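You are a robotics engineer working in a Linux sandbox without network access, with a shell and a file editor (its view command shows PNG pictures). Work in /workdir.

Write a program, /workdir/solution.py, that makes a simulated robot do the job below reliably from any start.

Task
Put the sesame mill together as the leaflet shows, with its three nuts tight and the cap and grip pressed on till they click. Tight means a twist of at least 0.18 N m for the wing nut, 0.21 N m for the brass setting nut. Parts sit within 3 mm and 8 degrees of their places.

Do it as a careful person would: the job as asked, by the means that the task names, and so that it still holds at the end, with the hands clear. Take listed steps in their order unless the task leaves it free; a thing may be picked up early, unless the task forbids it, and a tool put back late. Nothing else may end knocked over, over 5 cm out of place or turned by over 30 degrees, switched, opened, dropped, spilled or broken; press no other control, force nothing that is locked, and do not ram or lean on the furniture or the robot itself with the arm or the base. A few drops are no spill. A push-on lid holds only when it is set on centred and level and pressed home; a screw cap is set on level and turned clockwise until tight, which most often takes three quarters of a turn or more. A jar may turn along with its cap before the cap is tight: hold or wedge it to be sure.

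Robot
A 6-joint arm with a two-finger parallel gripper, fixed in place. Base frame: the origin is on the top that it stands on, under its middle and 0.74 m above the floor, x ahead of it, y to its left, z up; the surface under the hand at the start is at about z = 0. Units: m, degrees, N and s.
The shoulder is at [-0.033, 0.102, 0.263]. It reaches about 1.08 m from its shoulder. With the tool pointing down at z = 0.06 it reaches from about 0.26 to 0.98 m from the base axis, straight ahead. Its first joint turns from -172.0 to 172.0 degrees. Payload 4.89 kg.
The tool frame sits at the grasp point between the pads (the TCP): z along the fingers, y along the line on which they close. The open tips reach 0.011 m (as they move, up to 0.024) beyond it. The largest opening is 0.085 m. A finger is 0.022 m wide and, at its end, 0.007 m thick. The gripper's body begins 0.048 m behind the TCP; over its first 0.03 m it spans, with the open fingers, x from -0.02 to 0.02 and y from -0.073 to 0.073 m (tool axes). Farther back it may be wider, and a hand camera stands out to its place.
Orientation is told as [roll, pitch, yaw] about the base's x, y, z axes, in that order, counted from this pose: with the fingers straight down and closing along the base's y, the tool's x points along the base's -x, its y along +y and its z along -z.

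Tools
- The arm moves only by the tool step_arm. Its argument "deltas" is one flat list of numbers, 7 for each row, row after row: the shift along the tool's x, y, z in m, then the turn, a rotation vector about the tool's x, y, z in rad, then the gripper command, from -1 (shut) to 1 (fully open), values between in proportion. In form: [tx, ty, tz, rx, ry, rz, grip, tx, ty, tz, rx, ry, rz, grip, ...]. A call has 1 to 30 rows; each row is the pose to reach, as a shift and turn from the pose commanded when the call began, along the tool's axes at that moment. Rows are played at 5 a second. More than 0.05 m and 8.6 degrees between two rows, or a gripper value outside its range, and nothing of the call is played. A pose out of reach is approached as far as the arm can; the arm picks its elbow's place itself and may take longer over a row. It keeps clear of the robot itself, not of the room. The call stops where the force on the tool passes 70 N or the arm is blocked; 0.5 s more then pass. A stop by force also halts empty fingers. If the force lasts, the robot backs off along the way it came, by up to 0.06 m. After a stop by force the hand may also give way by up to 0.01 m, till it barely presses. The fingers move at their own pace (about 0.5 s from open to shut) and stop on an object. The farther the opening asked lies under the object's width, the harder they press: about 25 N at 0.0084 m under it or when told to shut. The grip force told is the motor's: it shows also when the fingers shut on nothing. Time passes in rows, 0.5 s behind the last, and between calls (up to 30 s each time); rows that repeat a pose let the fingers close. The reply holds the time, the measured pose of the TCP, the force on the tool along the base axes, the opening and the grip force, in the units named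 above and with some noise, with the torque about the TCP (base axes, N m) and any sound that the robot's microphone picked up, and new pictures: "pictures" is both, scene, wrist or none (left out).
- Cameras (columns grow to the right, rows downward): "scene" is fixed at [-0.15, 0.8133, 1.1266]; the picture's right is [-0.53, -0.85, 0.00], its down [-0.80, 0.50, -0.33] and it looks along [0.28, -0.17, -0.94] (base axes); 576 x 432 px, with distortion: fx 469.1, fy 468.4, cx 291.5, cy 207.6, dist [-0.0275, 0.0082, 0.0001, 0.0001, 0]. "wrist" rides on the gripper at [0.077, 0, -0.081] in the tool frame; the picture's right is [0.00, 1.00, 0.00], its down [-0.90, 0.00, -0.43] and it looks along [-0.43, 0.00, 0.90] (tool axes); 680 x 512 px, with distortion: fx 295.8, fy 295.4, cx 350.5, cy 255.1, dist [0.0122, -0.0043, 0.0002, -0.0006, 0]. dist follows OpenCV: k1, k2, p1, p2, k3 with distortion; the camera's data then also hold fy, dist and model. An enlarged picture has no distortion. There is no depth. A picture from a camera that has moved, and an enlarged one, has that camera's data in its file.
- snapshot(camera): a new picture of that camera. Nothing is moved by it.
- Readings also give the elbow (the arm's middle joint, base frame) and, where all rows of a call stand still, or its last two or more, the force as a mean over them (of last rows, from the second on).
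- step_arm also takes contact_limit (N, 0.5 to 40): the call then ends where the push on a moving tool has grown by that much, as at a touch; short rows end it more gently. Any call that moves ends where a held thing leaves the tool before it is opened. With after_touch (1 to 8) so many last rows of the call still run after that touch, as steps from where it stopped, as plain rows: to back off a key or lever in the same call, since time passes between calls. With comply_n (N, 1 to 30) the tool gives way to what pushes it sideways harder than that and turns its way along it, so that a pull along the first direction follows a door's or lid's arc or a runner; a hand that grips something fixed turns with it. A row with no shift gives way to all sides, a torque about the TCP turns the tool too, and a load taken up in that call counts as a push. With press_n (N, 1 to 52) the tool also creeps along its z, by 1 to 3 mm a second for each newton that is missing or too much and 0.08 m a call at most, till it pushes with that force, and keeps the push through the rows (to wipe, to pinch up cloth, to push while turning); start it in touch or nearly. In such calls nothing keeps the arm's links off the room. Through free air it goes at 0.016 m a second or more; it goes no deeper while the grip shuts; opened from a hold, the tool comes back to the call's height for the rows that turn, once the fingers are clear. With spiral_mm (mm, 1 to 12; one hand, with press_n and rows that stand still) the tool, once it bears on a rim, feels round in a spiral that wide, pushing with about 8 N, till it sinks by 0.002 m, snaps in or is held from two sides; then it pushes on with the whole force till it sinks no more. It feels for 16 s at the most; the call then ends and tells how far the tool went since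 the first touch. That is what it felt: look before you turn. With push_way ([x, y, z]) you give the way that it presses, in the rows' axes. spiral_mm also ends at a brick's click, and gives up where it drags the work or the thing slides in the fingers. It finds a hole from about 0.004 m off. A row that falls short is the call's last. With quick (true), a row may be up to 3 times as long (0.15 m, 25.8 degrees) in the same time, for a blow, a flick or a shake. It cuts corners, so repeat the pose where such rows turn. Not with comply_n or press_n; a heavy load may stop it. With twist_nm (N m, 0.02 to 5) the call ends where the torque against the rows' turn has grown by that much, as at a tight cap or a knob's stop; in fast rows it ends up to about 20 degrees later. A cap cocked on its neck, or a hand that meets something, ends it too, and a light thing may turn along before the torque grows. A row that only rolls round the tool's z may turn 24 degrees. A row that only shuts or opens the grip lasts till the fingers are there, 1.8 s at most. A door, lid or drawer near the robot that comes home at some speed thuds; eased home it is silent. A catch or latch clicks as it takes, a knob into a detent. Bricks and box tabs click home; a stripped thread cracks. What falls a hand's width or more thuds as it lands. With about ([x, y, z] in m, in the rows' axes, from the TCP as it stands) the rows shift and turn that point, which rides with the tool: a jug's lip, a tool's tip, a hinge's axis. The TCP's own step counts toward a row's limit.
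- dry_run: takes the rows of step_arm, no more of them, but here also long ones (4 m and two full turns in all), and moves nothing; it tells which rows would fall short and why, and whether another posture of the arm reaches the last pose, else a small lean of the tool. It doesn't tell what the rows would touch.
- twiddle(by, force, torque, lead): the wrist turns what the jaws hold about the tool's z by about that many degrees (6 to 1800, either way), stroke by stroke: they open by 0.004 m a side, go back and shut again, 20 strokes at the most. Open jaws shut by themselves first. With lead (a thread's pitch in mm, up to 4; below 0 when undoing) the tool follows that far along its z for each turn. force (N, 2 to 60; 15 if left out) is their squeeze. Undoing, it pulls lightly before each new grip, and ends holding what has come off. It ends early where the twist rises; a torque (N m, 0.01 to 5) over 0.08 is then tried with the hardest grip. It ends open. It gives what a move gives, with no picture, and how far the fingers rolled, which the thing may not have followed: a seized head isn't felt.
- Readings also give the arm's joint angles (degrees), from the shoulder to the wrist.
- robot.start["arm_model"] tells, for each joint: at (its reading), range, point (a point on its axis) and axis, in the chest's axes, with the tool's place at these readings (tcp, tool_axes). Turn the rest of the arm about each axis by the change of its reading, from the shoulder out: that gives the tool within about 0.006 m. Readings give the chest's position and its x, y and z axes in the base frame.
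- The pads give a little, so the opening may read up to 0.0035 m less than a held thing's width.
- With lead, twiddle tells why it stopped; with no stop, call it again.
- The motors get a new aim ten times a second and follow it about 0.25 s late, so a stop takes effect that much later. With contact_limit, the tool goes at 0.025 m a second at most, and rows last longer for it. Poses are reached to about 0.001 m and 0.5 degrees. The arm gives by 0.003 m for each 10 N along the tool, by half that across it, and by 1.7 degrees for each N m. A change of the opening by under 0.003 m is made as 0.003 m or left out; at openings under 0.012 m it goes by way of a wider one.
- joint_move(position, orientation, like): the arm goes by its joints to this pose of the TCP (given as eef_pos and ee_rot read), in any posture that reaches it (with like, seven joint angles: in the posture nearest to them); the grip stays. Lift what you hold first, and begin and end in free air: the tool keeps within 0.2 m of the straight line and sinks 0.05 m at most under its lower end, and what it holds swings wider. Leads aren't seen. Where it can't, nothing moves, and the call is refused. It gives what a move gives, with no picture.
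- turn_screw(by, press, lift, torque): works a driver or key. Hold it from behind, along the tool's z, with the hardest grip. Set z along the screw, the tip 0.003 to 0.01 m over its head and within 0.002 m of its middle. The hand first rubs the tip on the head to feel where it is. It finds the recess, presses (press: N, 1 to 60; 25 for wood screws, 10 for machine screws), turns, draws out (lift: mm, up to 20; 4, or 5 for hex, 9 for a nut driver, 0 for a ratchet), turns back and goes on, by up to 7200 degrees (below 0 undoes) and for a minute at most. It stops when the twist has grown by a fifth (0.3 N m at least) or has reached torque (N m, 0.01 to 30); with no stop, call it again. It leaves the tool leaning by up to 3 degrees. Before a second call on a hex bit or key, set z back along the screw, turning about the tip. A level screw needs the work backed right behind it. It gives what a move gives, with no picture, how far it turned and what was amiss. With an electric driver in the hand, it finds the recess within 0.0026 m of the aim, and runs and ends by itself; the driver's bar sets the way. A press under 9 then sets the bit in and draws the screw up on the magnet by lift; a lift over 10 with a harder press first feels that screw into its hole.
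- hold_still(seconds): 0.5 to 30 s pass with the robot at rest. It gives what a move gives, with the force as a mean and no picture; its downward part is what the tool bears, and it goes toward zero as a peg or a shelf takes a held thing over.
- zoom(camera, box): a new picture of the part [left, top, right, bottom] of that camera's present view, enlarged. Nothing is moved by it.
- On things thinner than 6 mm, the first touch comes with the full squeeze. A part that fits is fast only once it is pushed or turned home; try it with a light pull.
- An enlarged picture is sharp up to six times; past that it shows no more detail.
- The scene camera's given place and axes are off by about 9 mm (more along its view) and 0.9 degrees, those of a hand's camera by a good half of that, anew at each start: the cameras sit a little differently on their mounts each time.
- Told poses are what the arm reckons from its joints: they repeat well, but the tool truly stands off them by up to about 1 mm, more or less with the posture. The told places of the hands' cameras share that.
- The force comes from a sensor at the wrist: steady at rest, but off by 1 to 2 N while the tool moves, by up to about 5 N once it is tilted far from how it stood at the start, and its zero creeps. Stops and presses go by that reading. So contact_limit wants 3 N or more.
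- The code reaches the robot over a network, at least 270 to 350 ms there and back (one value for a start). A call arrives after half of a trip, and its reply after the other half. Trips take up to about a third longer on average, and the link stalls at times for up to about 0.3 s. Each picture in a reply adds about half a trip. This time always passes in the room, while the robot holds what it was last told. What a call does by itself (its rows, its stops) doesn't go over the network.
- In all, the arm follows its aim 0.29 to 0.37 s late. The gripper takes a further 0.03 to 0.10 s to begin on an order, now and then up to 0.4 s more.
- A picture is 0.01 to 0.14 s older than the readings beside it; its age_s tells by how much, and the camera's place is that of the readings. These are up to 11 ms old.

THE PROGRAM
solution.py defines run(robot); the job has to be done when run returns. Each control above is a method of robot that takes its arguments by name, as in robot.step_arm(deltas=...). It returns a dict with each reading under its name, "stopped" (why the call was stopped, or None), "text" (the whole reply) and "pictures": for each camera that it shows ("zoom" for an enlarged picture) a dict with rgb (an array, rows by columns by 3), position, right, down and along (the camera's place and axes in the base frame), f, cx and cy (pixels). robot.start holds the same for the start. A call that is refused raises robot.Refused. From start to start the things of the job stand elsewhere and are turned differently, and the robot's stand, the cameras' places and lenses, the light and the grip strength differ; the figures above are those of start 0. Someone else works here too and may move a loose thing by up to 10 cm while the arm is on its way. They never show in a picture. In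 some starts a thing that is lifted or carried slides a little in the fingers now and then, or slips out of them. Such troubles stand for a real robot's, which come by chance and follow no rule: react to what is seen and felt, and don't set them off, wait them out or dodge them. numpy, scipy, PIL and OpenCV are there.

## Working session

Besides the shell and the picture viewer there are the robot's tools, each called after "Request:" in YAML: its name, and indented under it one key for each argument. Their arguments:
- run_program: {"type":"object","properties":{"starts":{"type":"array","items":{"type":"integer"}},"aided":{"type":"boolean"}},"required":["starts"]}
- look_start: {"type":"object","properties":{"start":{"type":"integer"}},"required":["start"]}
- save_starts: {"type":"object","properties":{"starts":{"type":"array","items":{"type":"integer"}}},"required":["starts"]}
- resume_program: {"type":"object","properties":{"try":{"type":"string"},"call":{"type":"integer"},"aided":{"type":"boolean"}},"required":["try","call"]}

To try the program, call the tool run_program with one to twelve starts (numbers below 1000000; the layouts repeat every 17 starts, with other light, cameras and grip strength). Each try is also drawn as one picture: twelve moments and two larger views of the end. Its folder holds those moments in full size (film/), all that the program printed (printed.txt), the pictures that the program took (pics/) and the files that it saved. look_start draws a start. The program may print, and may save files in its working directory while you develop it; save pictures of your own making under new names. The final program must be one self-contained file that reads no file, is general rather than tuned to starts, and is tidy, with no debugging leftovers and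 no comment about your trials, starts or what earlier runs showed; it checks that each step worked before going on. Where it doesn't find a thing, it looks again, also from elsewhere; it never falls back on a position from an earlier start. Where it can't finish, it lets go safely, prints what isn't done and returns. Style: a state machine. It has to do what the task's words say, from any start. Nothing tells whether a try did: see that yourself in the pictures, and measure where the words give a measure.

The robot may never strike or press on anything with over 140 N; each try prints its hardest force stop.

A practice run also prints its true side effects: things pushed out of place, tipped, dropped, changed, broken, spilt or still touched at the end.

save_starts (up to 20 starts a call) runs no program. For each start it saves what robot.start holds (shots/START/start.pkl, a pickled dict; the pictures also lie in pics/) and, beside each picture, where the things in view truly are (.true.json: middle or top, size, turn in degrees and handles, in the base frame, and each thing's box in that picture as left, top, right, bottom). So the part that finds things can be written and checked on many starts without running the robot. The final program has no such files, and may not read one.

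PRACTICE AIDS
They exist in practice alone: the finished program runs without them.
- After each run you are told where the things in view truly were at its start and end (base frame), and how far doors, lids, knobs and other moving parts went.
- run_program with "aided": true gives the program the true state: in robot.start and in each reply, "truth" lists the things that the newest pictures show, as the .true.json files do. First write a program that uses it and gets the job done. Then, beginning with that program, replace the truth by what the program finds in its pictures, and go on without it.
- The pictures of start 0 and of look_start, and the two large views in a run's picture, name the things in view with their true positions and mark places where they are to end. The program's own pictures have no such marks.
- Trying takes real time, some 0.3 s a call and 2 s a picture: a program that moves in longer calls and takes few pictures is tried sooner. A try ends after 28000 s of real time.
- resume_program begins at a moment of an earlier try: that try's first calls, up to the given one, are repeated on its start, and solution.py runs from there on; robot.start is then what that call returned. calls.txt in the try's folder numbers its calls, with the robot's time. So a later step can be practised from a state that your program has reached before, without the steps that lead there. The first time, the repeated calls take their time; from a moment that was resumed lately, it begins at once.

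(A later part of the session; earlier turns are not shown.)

```bash
cd /workdir; cat src/d_scene.py
```

```text
# ---------------------------------------------------------------- the bench

def green_spots(rgb, camera, focal, centre):
    """Where on the table the large green patches of a picture lie, the largest first."""
    red, green, blue = cv2.split(cv2.GaussianBlur(rgb, (0, 0), 1).astype(np.float32) + 4)
    mask = ((green > 1.3 * red) & (green > 1.03 * blue)).astype(np.uint8)
    _, _, stats, middles = cv2.connectedComponentsWithStats(cv2.morphologyEx(mask, cv2.MORPH_OPEN, np.ones((3, 3))))
    spots = []
    for area, middle in sorted(zip(stats[1:, cv2.CC_STAT_AREA], map(tuple, middles[1:])), reverse=True):
        ray = camera[:3, :3] @ (*((middle - centre) / focal), 1)
        depth = (35 - camera[2, 3]) / min(ray[2], -1e-3)
        spot = camera[:3, 3] + depth * ray
        if area * (depth / focal) ** 2 > 2500 and 250 < length(spot[:2]) < 1000:
            spots.append(spot)
    return spots


def calibrate(views, mill):
    """The mill's pose and the camera's true mount, from pictures of the mill at different turns of the wrist."""
    marks = np.array([(x, y, DECK_TOP) for x in (-45, 55) for y in (-80, 80)])
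    pixels = [view.project(carry(fit([view], MILL, mill, 24, 3, rise=5)[0], marks)) for view in views]
    leeway = np.array([20, 20, 0.02, 5, 6, 6, 6, 1, 1, 1])

    def model(n):
        return shift(*n[:3]) @ mill @ turn(z=n[3]), CAMERA_MOUNT @ shift(*n[4:7]) @ turn(*n[7:])

    def residuals(n):
        pose, mount = model(n)
        return np.r_[np.ravel([view.project(carry(pose, marks), mount) - seen for view, seen in zip(views, pixels)]),
                     n / leeway]

    rough = least_squares(residuals, np.zeros(10), loss='soft_l1', f_scale=2).x
    for view in views:
        view.mount = model(rough)[1]
    numbers, share = refine(views, MILL, lambda n: model(rough + n), leeway, (2.5, 1.5, 0.8, 0.6))
    return *model(rough + numbers), share


def leaflet_shape():
    """A board that leans back; its frame lies at the middle of its front edge."""
    shape = Shape(3.0)
    for z in range(0, 265, 15):
        shape.block(z / 2, 193, -210, 210, z, z + 15)
    return shape


LEAFLET = leaflet_shape()
# Where a loose part may come to lie, in the mill's frame: the height, and the ranges of x and y.
TABLE = 0.0, (-380, 300), (-520, 520)
FLOORS = [TABLE, (PLATE_TOP, (-124, 64), (-60, 60)), (DECK_TOP, (-50, 58), (-DECK_SIDE, DECK_SIDE))]
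# The room in front of the plate that the drawer and the hand need.
DRAWER_LANE = Shape(3.0).block(-159, -124, -30, 30, 7, 200).block(-195, -124, -45, 45, 17, 200)


def find_leaflet(view, mill, table_tint):
    """Where the leaflet stands behind the mill: the place with paper within its outline and wood round it."""
    rim = [(y, 8) for y in range(-195, 196, 15)] + [(y, z) for y in (-202, 202) for z in range(15, 90, 10)]
    within = np.array([(0.6 * z, y, z) for y, z in rim])
    without = np.array([(-8, y, 0) if z == 8 else (0.6 * z, y * 1.1, z) for y, z in rim])
    shifts = np.stack(np.meshgrid(np.arange(70, 300, 6), np.arange(-240, 240, 8), 0), -1).reshape(-1, 1, 3)

    def paper(points, yaw):
        tints = view.tints(carry(mill, carry(turn(z=yaw), points) + shifts)) - table_tint
        return np.nan_to_num(np.clip((tints[..., 1] - tints[..., 0]) / 0.22 - 1, -1, 1)).sum(1)

    yaws = np.arange(-20, 21, 2)
    scores = np.array([paper(within, yaw) - paper(without, yaw) for yaw in yaws])
    turned, shifted = np.unravel_index(scores.argmax(), scores.shape)
    return mill @ upright(*shifts[shifted, 0], yaws[turned])


class Bench:
    """What is known of where things are, and the looking that finds it out."""

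    def __init__(self, arm, parts):
        self.arm, self.parts = arm, parts
        self.mill = self.leaflet = self.table_tint = None

    def solids(self, but=None):
        return [(MILL, self.mill)] + [(part.shape, part.pose) for part in self.parts
                                      if part is not but and part.pose is not None]

    def cloud(self, but=None):
        """Points on all that the hand must not touch."""
        slope = [(z / 2 - 6, y, z) for y in range(-220, 221, 10) for z in range(0, 271, 10)]
        return np.vstack([carry(self.leaflet, slope)] + [carry(pose, shape.cloud) for shape, pose in self.solids(but)])

    def way_out(self, part):
        """The level shift that takes a part clear of the deck's overhang."""
        x, y, z = carry(inverse(self.mill) @ part.pose, part.shape.cloud).T
        under = np.max(DECK_SIDE + 6 - np.abs(y[(np.abs(x - 4) < 59) & (z < 46)]), initial=0.0)
        return self.mill[:3, 1] * np.sign(y.mean()) * (under if under < 40 else 0.0)

    def in_lane(self, part):
        return DRAWER_LANE.distances(carry(inverse(self.mill) @ part.pose, part.shape.cloud)).min() < 0

    def coloured_like(self, part, views, points, slack):
        """Whether these points have the part's colour, as far as the pictures show it."""
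        tint = median_tint(views, points[::len(points) // 200 + 1], 0.4, self.solids(but=part))
        return tint is None or colour_miss(tint - self.table_tint, part.colour) <= slack

    def confirm(self, part):
        """Measures a loose part from near by; tells whether it stands about where it was."""
        view = self.arm.look(part.middle(), part.radius + 12)
        pose, share = fit([view], part.shape, part.pose, 6, 4, self.solids(but=part))
        DEBUG('confirm', part, view, part.pose, pose, (pose - part.pose)[:3, 3], share)
        if share > part.least_share:
            part.pose = pose
        return share > part.least_share

    def rise(self, height=TRAVEL_HEIGHT):
        """The commanded pose, raised to this height if it is lower."""
        return within_reach(shift(z=max(height - self.arm.aim[2, 3], 0)) @ self.arm.aim)

    def look_down(self, point, yaw, height, radius=None):
        """A picture of a place from above it, or from as near there as the hand has room."""
        stand = within_reach(hand_at((*point[:2], height), yaw))
        while abs(posture(stand)[1]) > ROLL_LIMIT - 10:
            stand = stand @ turn(z=20)
        goals = [self.rise(), stand] if self.leaflet is None else waypoints(self.arm.aim, self.clear_stand(stand))
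        self.arm.go(*goals, roughly=True, opening=FULL_OPENING, rest=2)
        return self.arm.look(None if radius is None else point, radius)

    def clear_stand(self, stand):
        """The pose, moved up and toward the mill's front till nothing is near the hand."""
        cloud = self.cloud()
        for _ in range(20):
            if (reachable(stand) and free_space(stand, FULL_OPENING, cloud) > 15
                    and carry(inverse(self.mill), stand[:3, 3])[0] < 200):
                return stand
            stand = within_reach(shift(*(-10 * self.mill[:3, 0] + 15 * UP * (stand[2, 3] < 300))) @ stand)
        return self.rise()

    def mill_guesses(self):
        """Places where the mill may be: what the fixed camera shows first, then all round the robot."""
        picture = self.arm.robot.snapshot(camera='scene')['pictures']['scene']
        yield from green_spots(picture['rgb'], camera_pose(picture), picture['f'],
                               np.array([picture['cx'], picture['cy']]))[:3]
        for angle in (0, 35, -35, 70, -70):
            self.arm.go(self.rise(380))
            view = self.look_down(heading(bearing(self.arm.pose[:3, 3]) + angle) * 550, 0, 380)
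            yield from green_spots(view.rgb, view.camera, view.focal, view.centre)[:2]

    def find_mill(self):
        for guess in self.mill_guesses():
            self.arm.go(self.rise(340))
            view = self.look_down(guess, bearing(guess) - 60, 340, 230)
            plan = Plan([view], shift(*guess[:2]), (-260, 260), (-260, 260), 2.0)
            for pose in plan.matches(MILL, shift(), 2):
                pose, share = fit([view], MILL, pose, 6, 2, rise=8)
                if share > 0.5 and self.measure_mill(shift(z=-pose[2, 3]) @ pose):
                    return
        raise Setback('the mill is not to be seen')

    def measure_mill(self, mill):
        """Fixes the mill's pose and the camera's mount from several sides; tells whether the pictures agree."""
        middle, views = carry(mill, (-15, 0, 60)), []
        above = carry(mill, (0, 0, 235))
        straight = posture(hand_at(above, 0))[0]
        offsets = {150: (0, 0, 0), 90: (-50, 70, 0), 30: (-70, 0, 0),
                   -30: (0, 0, -50), -90: (-50, -70, 0), -150: (0, 0, 0)}
        stands = [hand_at(above, straight + angle) @ shift(*offset) for angle, offset in offsets.items()]
        stands.append(hand_at(carry(mill, (-110, 0, 230)), yaw_of(mill), 25, yaw_of(mill)))
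        for stand in stands:
            self.arm.go(stand, rest=3)
            views.append(self.arm.look(middle, 100))
        self.mill, self.arm.mount, share = calibrate(views, mill)
        return share > 0.6

    def survey(self, yaw=0.0):
        """Finds the leaflet and the loose parts that stand upright; gives its pictures of the whole table."""
        places = [(-170, -310), (80, -310), (80, -105), (80, 105), (80, 310), (-170, 310), (-170, 105), (-170, -105)]
        yaw += yaw_of(self.mill)
        views = [self.look_down(carry(self.mill, (*place, 0)), yaw, 300, 175) for place in places]
        if self.leaflet is None:
            table = np.stack(np.meshgrid(np.arange(-280, 90, 10), np.arange(-400, 400, 10), 0), -1).reshape(-1, 3)
            self.table_tint = median_tint(views, carry(self.mill, table))
            view = self.look_down(carry(self.mill, (130, 0, 0)), yaw, 380)
            self.leaflet = find_leaflet(view, self.mill, self.table_tint)
        self.locate(views)
        return views

    def locate(self, views):
        """Gives each loose part, the large ones first, the free place on the table where it matches best."""
        loose, plan = [part for part in self.parts if not part.mounted], Plan(views, self.mill, *TABLE[1:])
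        for part in loose:
            part.pose, part.examined = None, False
        for part in sorted(loose, key=lambda part: -part.radius):
            found = best_first(self.matches(part, part.shape, plan, [shift()], 8, 0.0))
            DEBUG_FOUND(part, found)
            if found and found[0].share > 0.55 and found[0].merit > 0.26:
                part.pose = found[0].pose

    def matches(self, part, shape, plan, rests, count, colour_slack):
        """Places on a plan that have the part's colour, and its edges as it lies in one of the rests."""
        solids = self.solids(but=part)
        free = plan.free_cells([(LEAFLET, self.leaflet), *solids])
        for pose in [pose for rest in rests for pose in plan.matches(shape, rest, count, free)]:
            middle = part.middle(pose)
            views = sorted(plan.views, key=lambda view: length(view.project(middle) - view.size / 2))[:3]
            views = [view for view in views if view.frames(view.project(middle))]
            clear_of_mill = MILL.contains(carry(inverse(self.mill) @ pose, part.shape.body)).mean() < 0.05
            if views and clear_of_mill and self.coloured_like(part, views, part.top(pose), colour_slack):
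                squat = part.radius < 15 and yaw_period(shape, pose) > shape.period
                for angle in (0, 90) if squat else (0,):
                    yield match(views, shape, turned_about(middle, 0, 0, angle) @ pose, 1 + part.radius / 12, solids)

    def matches_near(self, part, views, middle, reach, count, cell):
        """The part's matches within reach of a place, on the table or on the mill and whichever way up."""
        found, middle = [], carry(inverse(self.mill), middle)
        for z, *ranges in FLOORS:
            xs, ys = (np.clip(span, mean - reach, mean + reach) for span, mean in zip(ranges, middle))
            if np.ptp(xs) and np.ptp(ys):
                plan = Plan(views, raised(self.mill, z), xs, ys, cell, part.radius)
                found += self.matches(part, part.shape.whole, plan, part.rests, count, 0.2)
        return best_first(found)

    def search(self, part, middle):
        """Looks for a part round a place, from two sides."""
        yaw = posture(hand_at((*middle[:2], 300), 0))[0]
        self.hunt(part, [self.look_down(middle, yaw + side, 300, 175) for side in (-45, 45)], middle, 170)

    def hunt(self, part, views, middle, reach):
        """Examines the places that look most like the part in these pictures, till one of them holds it."""
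        part.pose, tried = None, []
        found = self.matches_near(part, views, middle, reach, 4, 1.0)
        found.sort(key=lambda guess: -guess.merit / (1 + (part.foot(guess.pose) > 4)))  # the mill's own edges mislead
        DEBUG_FOUND(part, found)
        for guess in [part.middle(guess.pose) for guess in found if guess.share > part.least_share - 0.1]:
            if part.pose is None and len(tried) < 3 and all(length((guess - old)[:2]) > part.radius for old in tried):
                tried.append(guess)
                part.pose = self.examine(part, guess)

    def examine(self, part, middle):
        """How the part lies at this place, seen from near by and three sides; None if it isn't there."""
        yaw, height = posture(hand_at(middle, 0))[0], middle[2] + 95 + part.radius / 2
        views = [self.look_down(middle, yaw + side, height, part.radius + 22) for side in (120, 0, -120)]
        part.examined = True
        return self.judge(part, views, middle)

    def judge(self, part, views, middle):
        """The first likely pose that each of these pictures bears out; None if there is none."""
        shape, solids = part.shape.whole, self.solids(but=part)
        for pose, least_merit in self.likely_poses(part, views, middle):
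            weights = [len(view.edges(shape, pose, solids)[0]) + 1 for view in views]
            share, merit = np.average([match([view], shape, pose, 1, solids)[1:] for view in views], 0, weights)
            DEBUG('examine', part, views[1], pose, pose, [least_merit, merit], share)
            if (share > part.least_share + 0.04 and merit > least_merit
                    and self.coloured_like(part, views, part.top(pose), 0.08)):
                return pose
        return None

    def likely_poses(self, part, views, middle):
        """How the part may lie here, each with the merit that it has to show: about flat, else propped on a thing."""
        shape, solids = part.shape.whole, self.solids(but=part)

        def tilting(pose, reach):
            return match(views, shape, pose, reach, solids, rise=5, sway=10)

        found = self.matches_near(part, views, middle, 8 + part.radius / 4, 1, max(0.5, part.radius / 50))
        about_face = [turned_about(part.middle(flat.pose), 0, 0, 180) @ flat.pose
                      for flat in found[:3] if 20 < tilt_of(flat.pose) < 160]
        found = best_first(found + [match(views, shape, pose, 5, solids) for pose in about_face])
        DEBUG_FOUND(part, found)
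        if not found:
            return
        if part.kind == 'drawer':  # its upside-down outline matches when it stands, too
            found = [flat for flat in found if tilt_of(flat.pose) < 20 and flat.merit > 0.7 * found[0].merit] or found
        flat, best = max(((flat, tilting(flat.pose, 1)) for flat in found[:2]), key=lambda pair: pair[1].merit)
        if best.merit < 1.3 * found[0].merit:
            best = found[0]
        elif length(swing_between(best.pose[2, :3], flat.pose[2, :3])) < 5:
            best = flat
        yield best.pose, 0.1
        if best.share > 0.2:
            leaning = [turned_about(part.middle(flat.pose), *(heading(toward) * tilt)) @ flat.pose
                       for tilt, toward in product((12, 24), range(0, 360, 45))]
            leaning = [tilting(raised(pose, part.foot(flat.pose) - part.foot(pose)), 12) for pose in leaning]
            yield tilting(best_first(leaning)[0].pose, 2).pose, 0.22

    def face_mill(self, side):
        """Goes to where the camera sees the mill aslant from the front, this far to its left."""
        yaw = yaw_of(self.mill)
        stand = hand_at(carry(self.mill, (-110, side, 215)), yaw, 25, yaw)
        if apart(self.arm.aim, stand) > 1:
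            self.arm.go(self.rise(215), stand, opening=FULL_OPENING, rest=3)

    def off_seat(self, part, seat):
        """Measures how far a part in the mill is from its seat, along the way it goes in; None if it isn't there."""
        self.face_mill(part.seat[1, 3])
        out = -self.mill[:3, 0] if part.kind == 'drawer' else UP
        view = self.arm.look(part.middle(seat) + 6 * out, part.radius + 14)
        solids = self.solids(but=part)
        poses = [shift(*(out * off)) @ seat @ stance for stance in part.stances for off in np.arange(-1, 20, 0.7)]
        pose = max(poses, key=lambda pose: edge_score(view, part.shape, pose, solids))

        def model(n):
            return shift(*(n[:3] + out * n[3])) @ pose @ turn(z=n[4]), None

        numbers, share = refine([view], part.shape, model, (0.1, 0.1, 0.1, 1.0, 5 if part.shape.period else 0.01),
                                solids=solids)
        pose = model(numbers)[0]
        DEBUG('seated', part, view, seat, pose, np.r_[(pose - seat)[:3, 3], yaw_of(inverse(seat) @ pose)], share)
        if (share < part.least_share or edge_score(view, part.shape, pose, solids) < part.least_share / 2
                or not self.coloured_like(part, [view], carry(pose, part.shape.body), 0.2)):
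            return None
        part.pose = pose
        return (pose - seat)[:3, 3] @ out
```

```bash
cd /workdir; cat src/f_hand.py; cat src/e_parts.py
```

```text
# ---------------------------------------------------------------- picking and placing

def twins(pose, period):
    """The poses in which a part with this period looks the same as in this one."""
    return [pose @ turn(z=angle) for angle in range(0, 360, period or 15)]


def best_seat(seats, held, gap, cloud):
    """Of these poses for a held part, the one that leaves the hand most room, and that room."""
    tools = [seat @ inverse(held) for seat in seats]
    rooms = [room(tool, gap, cloud) for tool in tools]
    best = np.argmax([min(free, 8) - abs(posture(tool)[1]) / 200 for free, tool in zip(rooms, tools)])
    return seats[best], rooms[best]


def above_floor(part, holds):
    """Those of the holds in which the hand stays over what the part lies on."""
    floor = part.foot() + 0.4
    return [hold for hold in holds if carry(part.pose @ hold.tool, hold.corners())[:, 2].min() > floor]


# Directions, in the tool frame, that may point up when a part is set down.
SLANTS = np.array([(turn(y=-lean) @ turn(x=side))[:3, 2] * -1
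                   for lean in range(-35, 71, 5) for side in range(-50, 51, 10)])


def landing(part, hold, most_lean=71):
    """The pose over the origin in which a part in this hold is best let go, and what that costs.

    It should be as upright as it can, yet not have far to fall when the hand is just clear of the table.
    """
    held = inverse(hold.tool)
    ups = np.vstack([held[:3, 2], SLANTS])
    ups = ups[ups[:, 2] < -np.cos(np.radians(most_lean))]
    foot = (carry(held, part.shape.cloud) @ ups.T).min(0)
    lowest = np.minimum(foot, (hold.corners() @ ups.T).min(0) - 1)
    tilts = np.degrees(np.arccos(np.clip(ups @ held[:3, 2], -1, 1)))
    costs = tilts / 6 + 6 * (tilts > 33) + (foot - lowest) / 3 + 2 * ups[:, 2]
    best = costs.argmin()
    tool = shift(z=-lowest[best])
    tool[:3, :3] = Rotation.align_vectors([UP], [ups[best]])[0].as_matrix()
    return shift(*-part.middle(tool @ held)[:2]) @ tool @ held, costs[best]


class Hand:
    """Takes parts up and brings them to their places."""

    def __init__(self, arm, bench):
        self.arm, self.bench = arm, bench
        self.hold = self.held = None  # how the part is gripped, and its pose in the tool frame
        self.slack = 0.0  # how unsure the width between the pads is

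    def way_to(self, goal):
        level = self.hold is not None and abs(goal[2, 2] - self.arm.aim[2, 2]) < 0.05
        return waypoints(self.arm.aim, goal, level)

    def travel(self, goal, **options):
        self.arm.sync()
        self.arm.go(*self.way_to(goal), rest=2, **options)

    def can_reach(self, way):
        return self.arm.can_go(*self.way_to(way[0]), way[-1])

    def plan_hold(self, part, seats):
        """The best hold for taking the part up and setting it on one of seats(hold); None if there is none."""
        cloud, ranked = self.bench.cloud(but=part), []
        for hold in above_floor(part, part.holds):
            tool = part.pose @ hold.tool
            free = room(tool, hold.opening, cloud)
            if free > 0.5:
                ranked.append((part.cost_of(hold) - min(free, 12) + abs(posture(tool)[1]) / 100, hold))
        for _, hold in sorted(ranked, key=lambda entry: entry[0]):
            if (best_seat(seats(hold), inverse(hold.tool), hold.opening, cloud)[1] > 0.5
                    and self.can_reach(hold.way(part.pose))):
                return hold
        return None

    def plan_shift(self, part):
        """The best hold for standing the part upright, or more nearly so, on a free place; None if there is none."""
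        cloud, own = self.bench.cloud(but=part), carry(part.pose, part.shape.cloud)
        holds = [hold for hold in above_floor(part, part.pinch_holds())
                 if clearance(part.pose @ hold.tool, hold.width + 3, own) > 0.5
                 and all(clearance(tool, hold.opening, own) > 2 for tool in approach(part.pose @ hold.tool)[1:])]
        holds += above_floor(part, part.holds) if tilt_of(part.pose) < 20 or part.kind == 'hopper' else []
        holds = [hold._replace(cost=part.cost_of(hold) + landing(part, hold)[1]) for hold in holds]
        holds += [hold._replace(cost=hold.cost + 5, endwise=True) for hold in holds]
        for hold in sorted(holds, key=lambda hold: hold.cost):
            if (room(part.pose @ hold.tool, hold.opening, cloud, hold.endwise) > 1
                    and self.can_reach(hold.way(part.pose))):
                return hold
        return None

    def hover(self, part, hold):
        self.travel(hold.way(part.pose)[0], opening=hold.opening)

    def grasp(self, part, hold, slack=0.0):
        """Comes down from over the part and shuts the fingers on it."""
        arm, way = self.arm, hold.way(part.pose)
        arm.move(*way, step=8, contact_limit=7, rest=2)
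        if length((arm.aim - way[-1])[:3, 3]) > 1.5:
            part.doubts.append((hold, 20))
            raise Setback('the fingers met something beside it')
        self.held = inverse(arm.pose) @ part.pose
        self.held[1, 3] = inverse(hold.tool)[1, 3]
        arm.set_opening(SHUT)
        self.hold, self.slack = hold, slack
        if not self.holding():
            part.doubts.append((hold, 8))
            raise Setback('it is not between the pads')

    def lift(self, part):
        loose = raised(self.arm.aim, 4)
        clear = shift(*self.bench.way_out(part)) @ loose
        self.arm.go(loose, clear, approach(clear, True)[1] if self.hold.endwise else raised(clear, 12), step=8)

    def holding(self):
        if self.hold is None:
            return False
        return max(self.hold.width - self.slack - 2.5, 0.5) < self.arm.gap < self.hold.width + self.slack + 2

    def inspect(self, part):
        """Looks how the part sits between the pads; tells whether it still sits about as it was taken."""
        view = self.arm.look(part.middle(self.arm.pose @ self.held), part.radius + 8)
        taken, across = view.tool @ self.held, view.tool[:3, 1]
        along = np.cross(across, UP)
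        along /= length(along)
        pivot = carry(view.tool, (0, 0, tip_reach(self.hold.width) - 4))

        def fitted(yaw):
            """From the part turned by yaw: the share of edges that match, its slide along the pads, and its pose."""
            def model(n):
                tilted = turned_about(pivot, *(across * n[3] + UP * (yaw + n[4])))
                return shift(*(along * n[0] + across * n[1] + UP * n[2])) @ tilted @ taken, None

            numbers, share = refine([view], part.shape, model, (1, 0.3, 0.1, 0.3, 1 if part.shape.period else 0.01))
            return share - 0.05 * bool(yaw), abs(numbers[0]), model(numbers)[0]

        yaws = (0, -3, 3, -6, 6) if part.shape.period and not part.thread else (0,)
        share, slide, pose = max(map(fitted, yaws), key=lambda found: found[0])
        DEBUG('inspect', part, view, taken, pose, np.r_[slide, (pose - taken)[:3, 3], yaw_of(pose @ inverse(taken))], share)
        self.held = inverse(view.tool) @ pose
        return share > part.least_share and slide < (2.5 if part.kind == 'hopper' else 1.2)

    def bring(self, part, goal):
        """Carries the part to this pose in free air."""
        self.travel(goal @ inverse(self.held))
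        if not (self.holding() and self.inspect(part)):
            raise Setback('it has moved in the fingers')
        self.arm.land(goal @ inverse(self.held))

    def height_over(self, seat):
        return (self.arm.pose @ self.held)[2, 3] - seat[2, 3]

    def lower(self, seat, limit=10):
        """Lowers the held part toward seat till it bears; tells how far over seat it then is."""
        self.arm.move(raised(self.arm.aim, -self.height_over(seat) - 2.5), step=5, contact_limit=limit, rest=1)
        if not self.holding():
            raise Setback('it has left the fingers')
        return self.height_over(seat)

    def insert(self, part, seat):
        """Lowers the held part onto seat; where it bears on a rim, it feels round for the way in."""
        arm = self.arm
        for twist in (0, 4, -8, 4):
            if self.lower(seat) < 2:
                return
            if twist and part.shape.period:
                axis = shift(*seat[:3, 3])
                arm.move(axis @ turn(z=twist) @ inverse(axis) @ raised(arm.aim, 1), rest=1)
            arm.play([arm.aim] * 2, press_n=8, spiral_mm=3, push_way=(-arm.aim[2, :3]).tolist())
            DEBUG_NOTE('spiral', part.name, round(self.height_over(seat), 1), arm.reply['text'])
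        if self.lower(seat) > 2:
            raise Setback('it does not go down')

    def release(self, part, height):
        """Lets go and rises till the TCP is this high."""
        part.pose = self.arm.pose @ self.held
        self.arm.set_opening(self.hold.opening)
        self.hold = self.held = None
        away = approach(self.arm.aim)[1]
        self.arm.go(away, step=8)
        self.arm.go(within_reach(raised(away, max(height - away[2, 3], 0))), step=25)

    def free_places(self, part, pose, cloud):
        """The pose moved to places on the table, the clearest first, and turned as the part will be in the mill."""
        mill, period = self.bench.mill, part.shape.period or 15
        places = [carry(mill, spot) for spot in product(range(-200, 41, 30), range(-280, 241, 30), [20])
                  if DRAWER_LANE.distances(np.array(spot)) > part.radius + 10]
        places.sort(key=lambda place: length((place - self.arm.pose[:3, 3])[:2]) / 20
                    - min(length(cloud[:, :2] - place[:2]).min() - part.radius, 70))
        wanted = yaw_of(mill @ part.seat) - yaw_of(pose)
        yaws = sorted(range(0, 360, 15), key=lambda yaw: abs(wrap(yaw - wanted, period)))
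        return [upright(*place[:2], 0, yaw) @ pose for place in places[:30] for yaw in yaws]

    def plan_landing(self, part):
        """The hand's pose for letting go of the held part on a free place, as nearly upright as the hold allows."""
        hold, cloud = self.hold, self.bench.cloud(but=part)
        for most_lean in (71, 56, 41, 21):
            for pose in self.free_places(part, landing(part, hold, most_lean)[0], cloud):
                tool = pose @ hold.tool
                if (abs(posture(tool)[1]) < 150 and room(tool, hold.opening, cloud) > 8
                        and self.can_reach(approach(tool))):
                    return tool
        return None

    def set_down(self, part):
        """Lowers the held part till it bears and lets go: on a free place or, with none in reach, where it is."""
        arm, tool = self.arm, self.plan_landing(part)
        if tool is None:
            tool = raised(arm.aim, -part.foot(arm.aim @ self.held))
        else:
            self.travel(raised(tool, HOVER + 15))
        arm.move(raised(tool, -1), step=5, contact_limit=5, rest=1)
        self.release(part, 120)


# ---------------------------------------------------------------- the parts

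ANY_SIDE, BY_THE_SIDES, BY_THE_ENDS = range(0, 360, 15), (90, 270), (0, 180)
OFF_THE_FLATS = [angle + half for angle in range(-45, 46, 15) for half in (0, 180)]


class Hold(NamedTuple):
    """A way to grip a part: tool is in the part's frame, width lies between the pads, a low cost is better."""
    tool: np.ndarray
    width: float
    cost: float
    endwise: bool = False

    @property
    def opening(self):
        return min(max(self.width + 11, 16), FULL_OPENING)

    def way(self, pose):
        """The hand's way down to a part in this pose."""
        return approach(pose @ self.tool, self.endwise)

    def corners(self):
        """The corners of the hand, shut on the part and open, in the tool frame."""
        return np.vstack([hand_shape(round(gap)).corners for gap in (self.width, self.opening)]).reshape(-1, 3)


def clasps(width, floor, sides, leans=(0,), spot=(0, 0), cost=0.0):
    """Holds that close on a spot of a part from these sides, with no corner of a finger lower than floor.

    A lean over 0 raises the camera's side of the hand. Earlier leans are better.
    """
    def tips(lean):
        height = floor + 9 * np.sin(np.radians(abs(lean))) + abs(lean) / 25
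        return shift(-lean / 12, 0, height) @ FINGERS_DOWN @ turn(y=lean)

    return [Hold(shift(*spot) @ turn(z=side - 90) @ tips(lean) @ shift(z=-tip_reach(width)), width, cost + 3 * rank)
            for rank, lean in enumerate(leans) for side in sides]


def drawer_holds():
    by_the_box = [clasps(52, 12, BY_THE_SIDES, (0, 15), (x, 0), abs(x) / 10) for x in (0, -15, 15, 28)]
    by_a_wall = [clasps(4, 22, BY_THE_SIDES, (0, 15), (x, y), 6 + abs(x) / 10) for x in (0, -25) for y in (-24, 24)]
    return sum(by_the_box + by_a_wall, clasps(14, 16, BY_THE_SIDES, (0, 15), (-61, 0), 8))


def hopper_holds():
    """They pinch its sloping wall."""
    wall, tips = shift(32, 0, 20) @ turn(y=45), FINGERS_DOWN @ shift(z=-tip_reach(2))
    return [Hold(turn(z=side) @ wall @ turn(z=half) @ tips, 3, 0) for side in ANY_SIDE for half in (-90, 90)]


HOLDS = {
    'drawer': drawer_holds(),
    'bush': clasps(16, 1.5, ANY_SIDE, (30, 0, -20)),
    'disc': clasps(56, 1.3, OFF_THE_FLATS, (30, 0, -20)) + clasps(50, 1.3, BY_THE_SIDES, (0, -20), cost=4),
    'runner': clasps(20, 35, ANY_SIDE, (0, 20, -20)),
    'housing': clasps(44, 32.5, ANY_SIDE, (30, 0, -20)),
    'spacer': clasps(16, 1.5, ANY_SIDE, (0, 15, 26, -20)),
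    'wing nut': clasps(14, 2, BY_THE_SIDES, (0, 15, -15, 26)) + clasps(34, 10, BY_THE_ENDS, (0, 15, -15), cost=12),
    'hopper': hopper_holds(),
    'crank': (clasps(28, 1.5, BY_THE_SIDES, (0, 15, -15)) + clasps(14, 1.5, BY_THE_SIDES, (0, 15, -15), (32, 0), 9)
              + clasps(14, 1.5, BY_THE_SIDES, (0, 15, -15), (46, 0), 12)),
    'collar': clasps(22, 1.3, ANY_SIDE, (0, 15, -15)),
    'nut': clasps(32, 1.5, ANY_SIDE, (0, 15, -15, -26)) + clasps(32, PLATE_TOP + 0.5, ANY_SIDE, cost=15),
    'cap': clasps(16, 1.5, ANY_SIDE, (0, 15, -15, -26)),
    'grip': clasps(27, 14, ANY_SIDE, (0, 15, -15, 26, -26))}


def pinches(width, z, x=0.0, sides=range(0, 180, 30), cost=0.0):
    """Places where the pads can meet a part from two sides: frames that close along their y, with width and cost."""
    return [(upright(x, 0, z, side), width, cost) for side in sides]


def end_pinches(height, x=0.0, y=0.0, cost=0.0):
    return [(shift(x, y, height / 2) @ turn(x=90), height, cost)]


def ring_pinches(width, z, height):
    """At z, higher up for a ring that stands against the mill's plate, and by its faces for one that lies there."""
    return pinches(width, z) + pinches(width, PLATE_TOP + 1.7) + end_pinches(height, cost=5)


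PINCHES = {
    'drawer': (sum((pinches(52, z, x, [0]) for x in (-30, 0, 30) for z in (8, 26)), [])
               + end_pinches(34, 0, -20) + end_pinches(34, 0, 20)),
    'bush': ring_pinches(16, 6.5, 13), 'spacer': ring_pinches(16, 6, 12), 'cap': ring_pinches(16, 5, 16),
    'collar': pinches(22, 4) + end_pinches(8, cost=5),
    'disc': pinches(50, 6, sides=[0]) + pinches(56, 6, sides=range(30, 151, 30)) + end_pinches(12.5, cost=5),
    'runner': pinches(20, 25) + pinches(20, 45) + pinches(56, 6),
    'housing': (pinches(70, 20) + pinches(44, 38) + end_pinches(44, cost=5)
                + pinches(22, 4, -58, [0], cost=20) + pinches(22, 4, 58, [0], cost=20)),
    'wing nut': (pinches(34, 12, sides=[84, 90, 96]) + pinches(14, 5, sides=[0]) + end_pinches(18.5, cost=8)
                 + pinches(18, 5, sides=[30, 150], cost=15) + pinches(31, 12, sides=[60, 120], cost=15)),
    'hopper': pinches(51, 6),
    'crank': pinches(28, 6, 0, [0]) + pinches(14, 6, 32, [0]) + end_pinches(12, 0, -10) + end_pinches(12, 0, 10),
    'nut': ring_pinches(32, 8, 14),
    'grip': pinches(27, 26) + pinches(21, 7) + end_pinches(35, cost=5)}
PINCH_LEANS = -30, -20, -10, 0, 10, 20, 30, 35, 40, 45, 50, 60
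COLOURS = {'drawer': 'wood', 'grip': 'wood', 'bush': 'brass', 'nut': 'brass', 'housing': 'red', 'cap': 'red',
           'collar': 'blue', 'hopper': 'steel'}
# The share of its edges that a close picture of a part has to show; wood and bright metal have soft ones.
LEAST_SHARES = {'drawer': 0.33, 'grip': 0.33, 'hopper': 0.33, 'crank': 0.38}


class Thread(NamedTuple):
    pitch: float
    travel: float  # how far over its seat the nut first takes the thread
    tight: float  # the twist in N m that it is given


THREADS = {'wing nut': Thread(1.0, 6.0, 0.31), 'nut': Thread(1.25, 7.5, 0.33)}
SNAP_TRAVEL = {'cap': 1.0, 'grip': 1.4}
# How far a part may stand turned from its seat; the runner sets where the crank points.
MOST_ASKEW = {'disc': 5.0, 'runner': 2.0}
# The ways in which a part may stand turned on its seat. The crank droops till its nut is tight; off the hexagon it
# hangs on the axle with its arm on the hopper's rim.
STANCES = {'wing nut': [turn(z=angle) for angle in range(-90, 90, 6)],
           'disc': [turn(z=angle) for angle in range(-90, 90, 6)],
           'runner': [turn(z=angle) for angle in range(-30, 30, 5)],
           'crank': ([turn(y=angle) for angle in range(0, 15, 2)]
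                     + [turn(z=angle) @ shift(x=-2) @ turn(y=27) for angle in range(-30, 31, 5)])}

# The other ways in which a part may lie after a fall; a plain ring is the same either way up.
ON_SIDE, ON_OTHER_SIDE, ON_HEAD = turn(x=90), turn(x=-90), turn(x=180)
TUMBLES = {'drawer': [ON_SIDE, ON_OTHER_SIDE, ON_HEAD, turn(y=90)],
           'bush': [ON_SIDE], 'spacer': [ON_SIDE], 'collar': [ON_SIDE],
           'disc': [ON_SIDE @ turn(z=roll) for roll in (0, 45, 90, 135)] + [ON_HEAD],
           'runner': [turn(x=110)],
           'housing': [ON_SIDE @ turn(z=roll) for roll in (-20, 0, 20)] + [turn(x=137), ON_HEAD],
           'wing nut': [ON_SIDE @ turn(z=roll) for roll in (-18, 18)] + [turn(x=120), ON_HEAD],
           'hopper': [turn(x=58), ON_HEAD],
           'crank': [turn(y=2.8) @ ON_SIDE, turn(y=2.8) @ ON_OTHER_SIDE, turn(y=-8) @ ON_HEAD],
           'nut': [ON_SIDE, ON_HEAD],
           'cap': [ON_SIDE, turn(x=139), ON_HEAD],
           'grip': [turn(x=83), turn(x=146), ON_HEAD]}


class Part:
    """One part: where it belongs in the mill's frame, and where it is now in the base frame."""

    def __init__(self, name, kind, seat, entry):
        self.name, self.kind, self.seat = name, kind, seat
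        self.entry = entry  # height of its foot where it first meets the mill
        self.shape, self.holds, self.colour = SHAPES[kind], HOLDS[kind], COLOURS.get(kind, 'grey')
        self.thread = THREADS.get(kind)
        self.travel = self.thread.travel if self.thread else SNAP_TRAVEL.get(kind, 0.0)
        self.stances = STANCES.get(kind, [turn()])
        surface = np.vstack([self.shape.cloud, self.shape.points])
        self.rests = [raised(rest, -carry(rest, surface)[:, 2].min()) for rest in [turn(), *TUMBLES[kind]]]
        self.height = self.shape.bounds[1][2]
        self.least_share = LEAST_SHARES.get(kind, 0.48)
        self.pose, self.steps = None, 0
        self.examined = False  # whether the pose was measured from near by
        self.doubts = []  # holds that have not served, and what any like them now cost more
        self.mounted, self.fastened, self.done = False, not self.travel, False

    def middle(self, pose=None):
        return carry(self.pose if pose is None else pose, self.shape.middle)

    @property
    def radius(self):
        return length(np.subtract(*self.shape.bounds)) / 2

    def foot(self, pose=None):
        return carry(self.pose if pose is None else pose, self.shape.cloud)[:, 2].min()

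    def top(self, pose):
        """Points in the upper part of its body, where its colour shows from above."""
        body = carry(pose, self.shape.body)
        return body[body[:, 2] >= np.quantile(body[:, 2], 0.6)]

    def cost_of(self, hold):
        def alike(tool):
            return length((tool - hold.tool)[:3, 3]) < 15 and length((tool - hold.tool)[:3, :3].ravel()) < 0.6

        return hold.cost + sum(extra for old, extra in self.doubts if alike(old.tool))

    def pinch_holds(self):
        """Holds with level jaws and any lean, whichever way up the part lies; a shallow one costs more."""
        for frame, width, cost in PINCHES[self.kind]:
            at = self.pose @ frame
            slope = abs(at[2, 1])
            if slope < 0.27:
                level = hand_at(at[:3, 3] - UP * slope * width / 2, bearing(at[:3, 1]) - 90)
                width *= np.sqrt(1 - slope ** 2)
                for half, lean, off, depth in product((0, 180), PINCH_LEANS, (-7, 0, 7), (1, 2, 3, 6, 10)):
                    tool = level @ turn(z=half) @ turn(y=lean) @ shift(off, 0, depth - tip_reach(width))
                    yield Hold(inverse(self.pose) @ tool, width, cost + 9 / depth + abs(off) / 6 + abs(lean) / 40)


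def leaflet_order():
    left, right = shift(y=STUD_OFFSET), shift(y=-STUD_OFFSET)
    return [
        Part('drawer', 'drawer', shift(z=PLATE_TOP), PLATE_TOP + 15),
        Part('brass bush', 'bush', shift(z=DECK_TOP), AXLE_TOP),
        Part('lower disc', 'disc', upright(0, 0, DECK_TOP, 90), AXLE_TOP),
        Part('runner', 'runner', upright(0, 0, 67, 92), AXLE_TOP),
        Part('housing', 'housing', upright(0, 0, DECK_TOP, 90), AXLE_TOP),
        Part('first spacer', 'spacer', right @ shift(z=62), STUD_TOP),
        Part('second spacer', 'spacer', left @ shift(z=62), STUD_TOP),
        Part('first wing nut', 'wing nut', right @ shift(z=74), STUD_TOP),
        Part('second wing nut', 'wing nut', left @ shift(z=74), STUD_TOP),
        Part('hopper', 'hopper', shift(z=86), AXLE_TOP),
        Part('crank', 'crank', upright(0, 0, 122, -90), AXLE_TOP),
        Part('blue collar', 'collar', shift(z=134), AXLE_TOP),
        Part('brass setting nut', 'nut', shift(z=142), AXLE_TOP),
        Part('axle cap', 'cap', shift(z=160), AXLE_TOP),
        Part('crank grip', 'grip', shift(0, -CRANK_THROW, 134), 146.0)]
```

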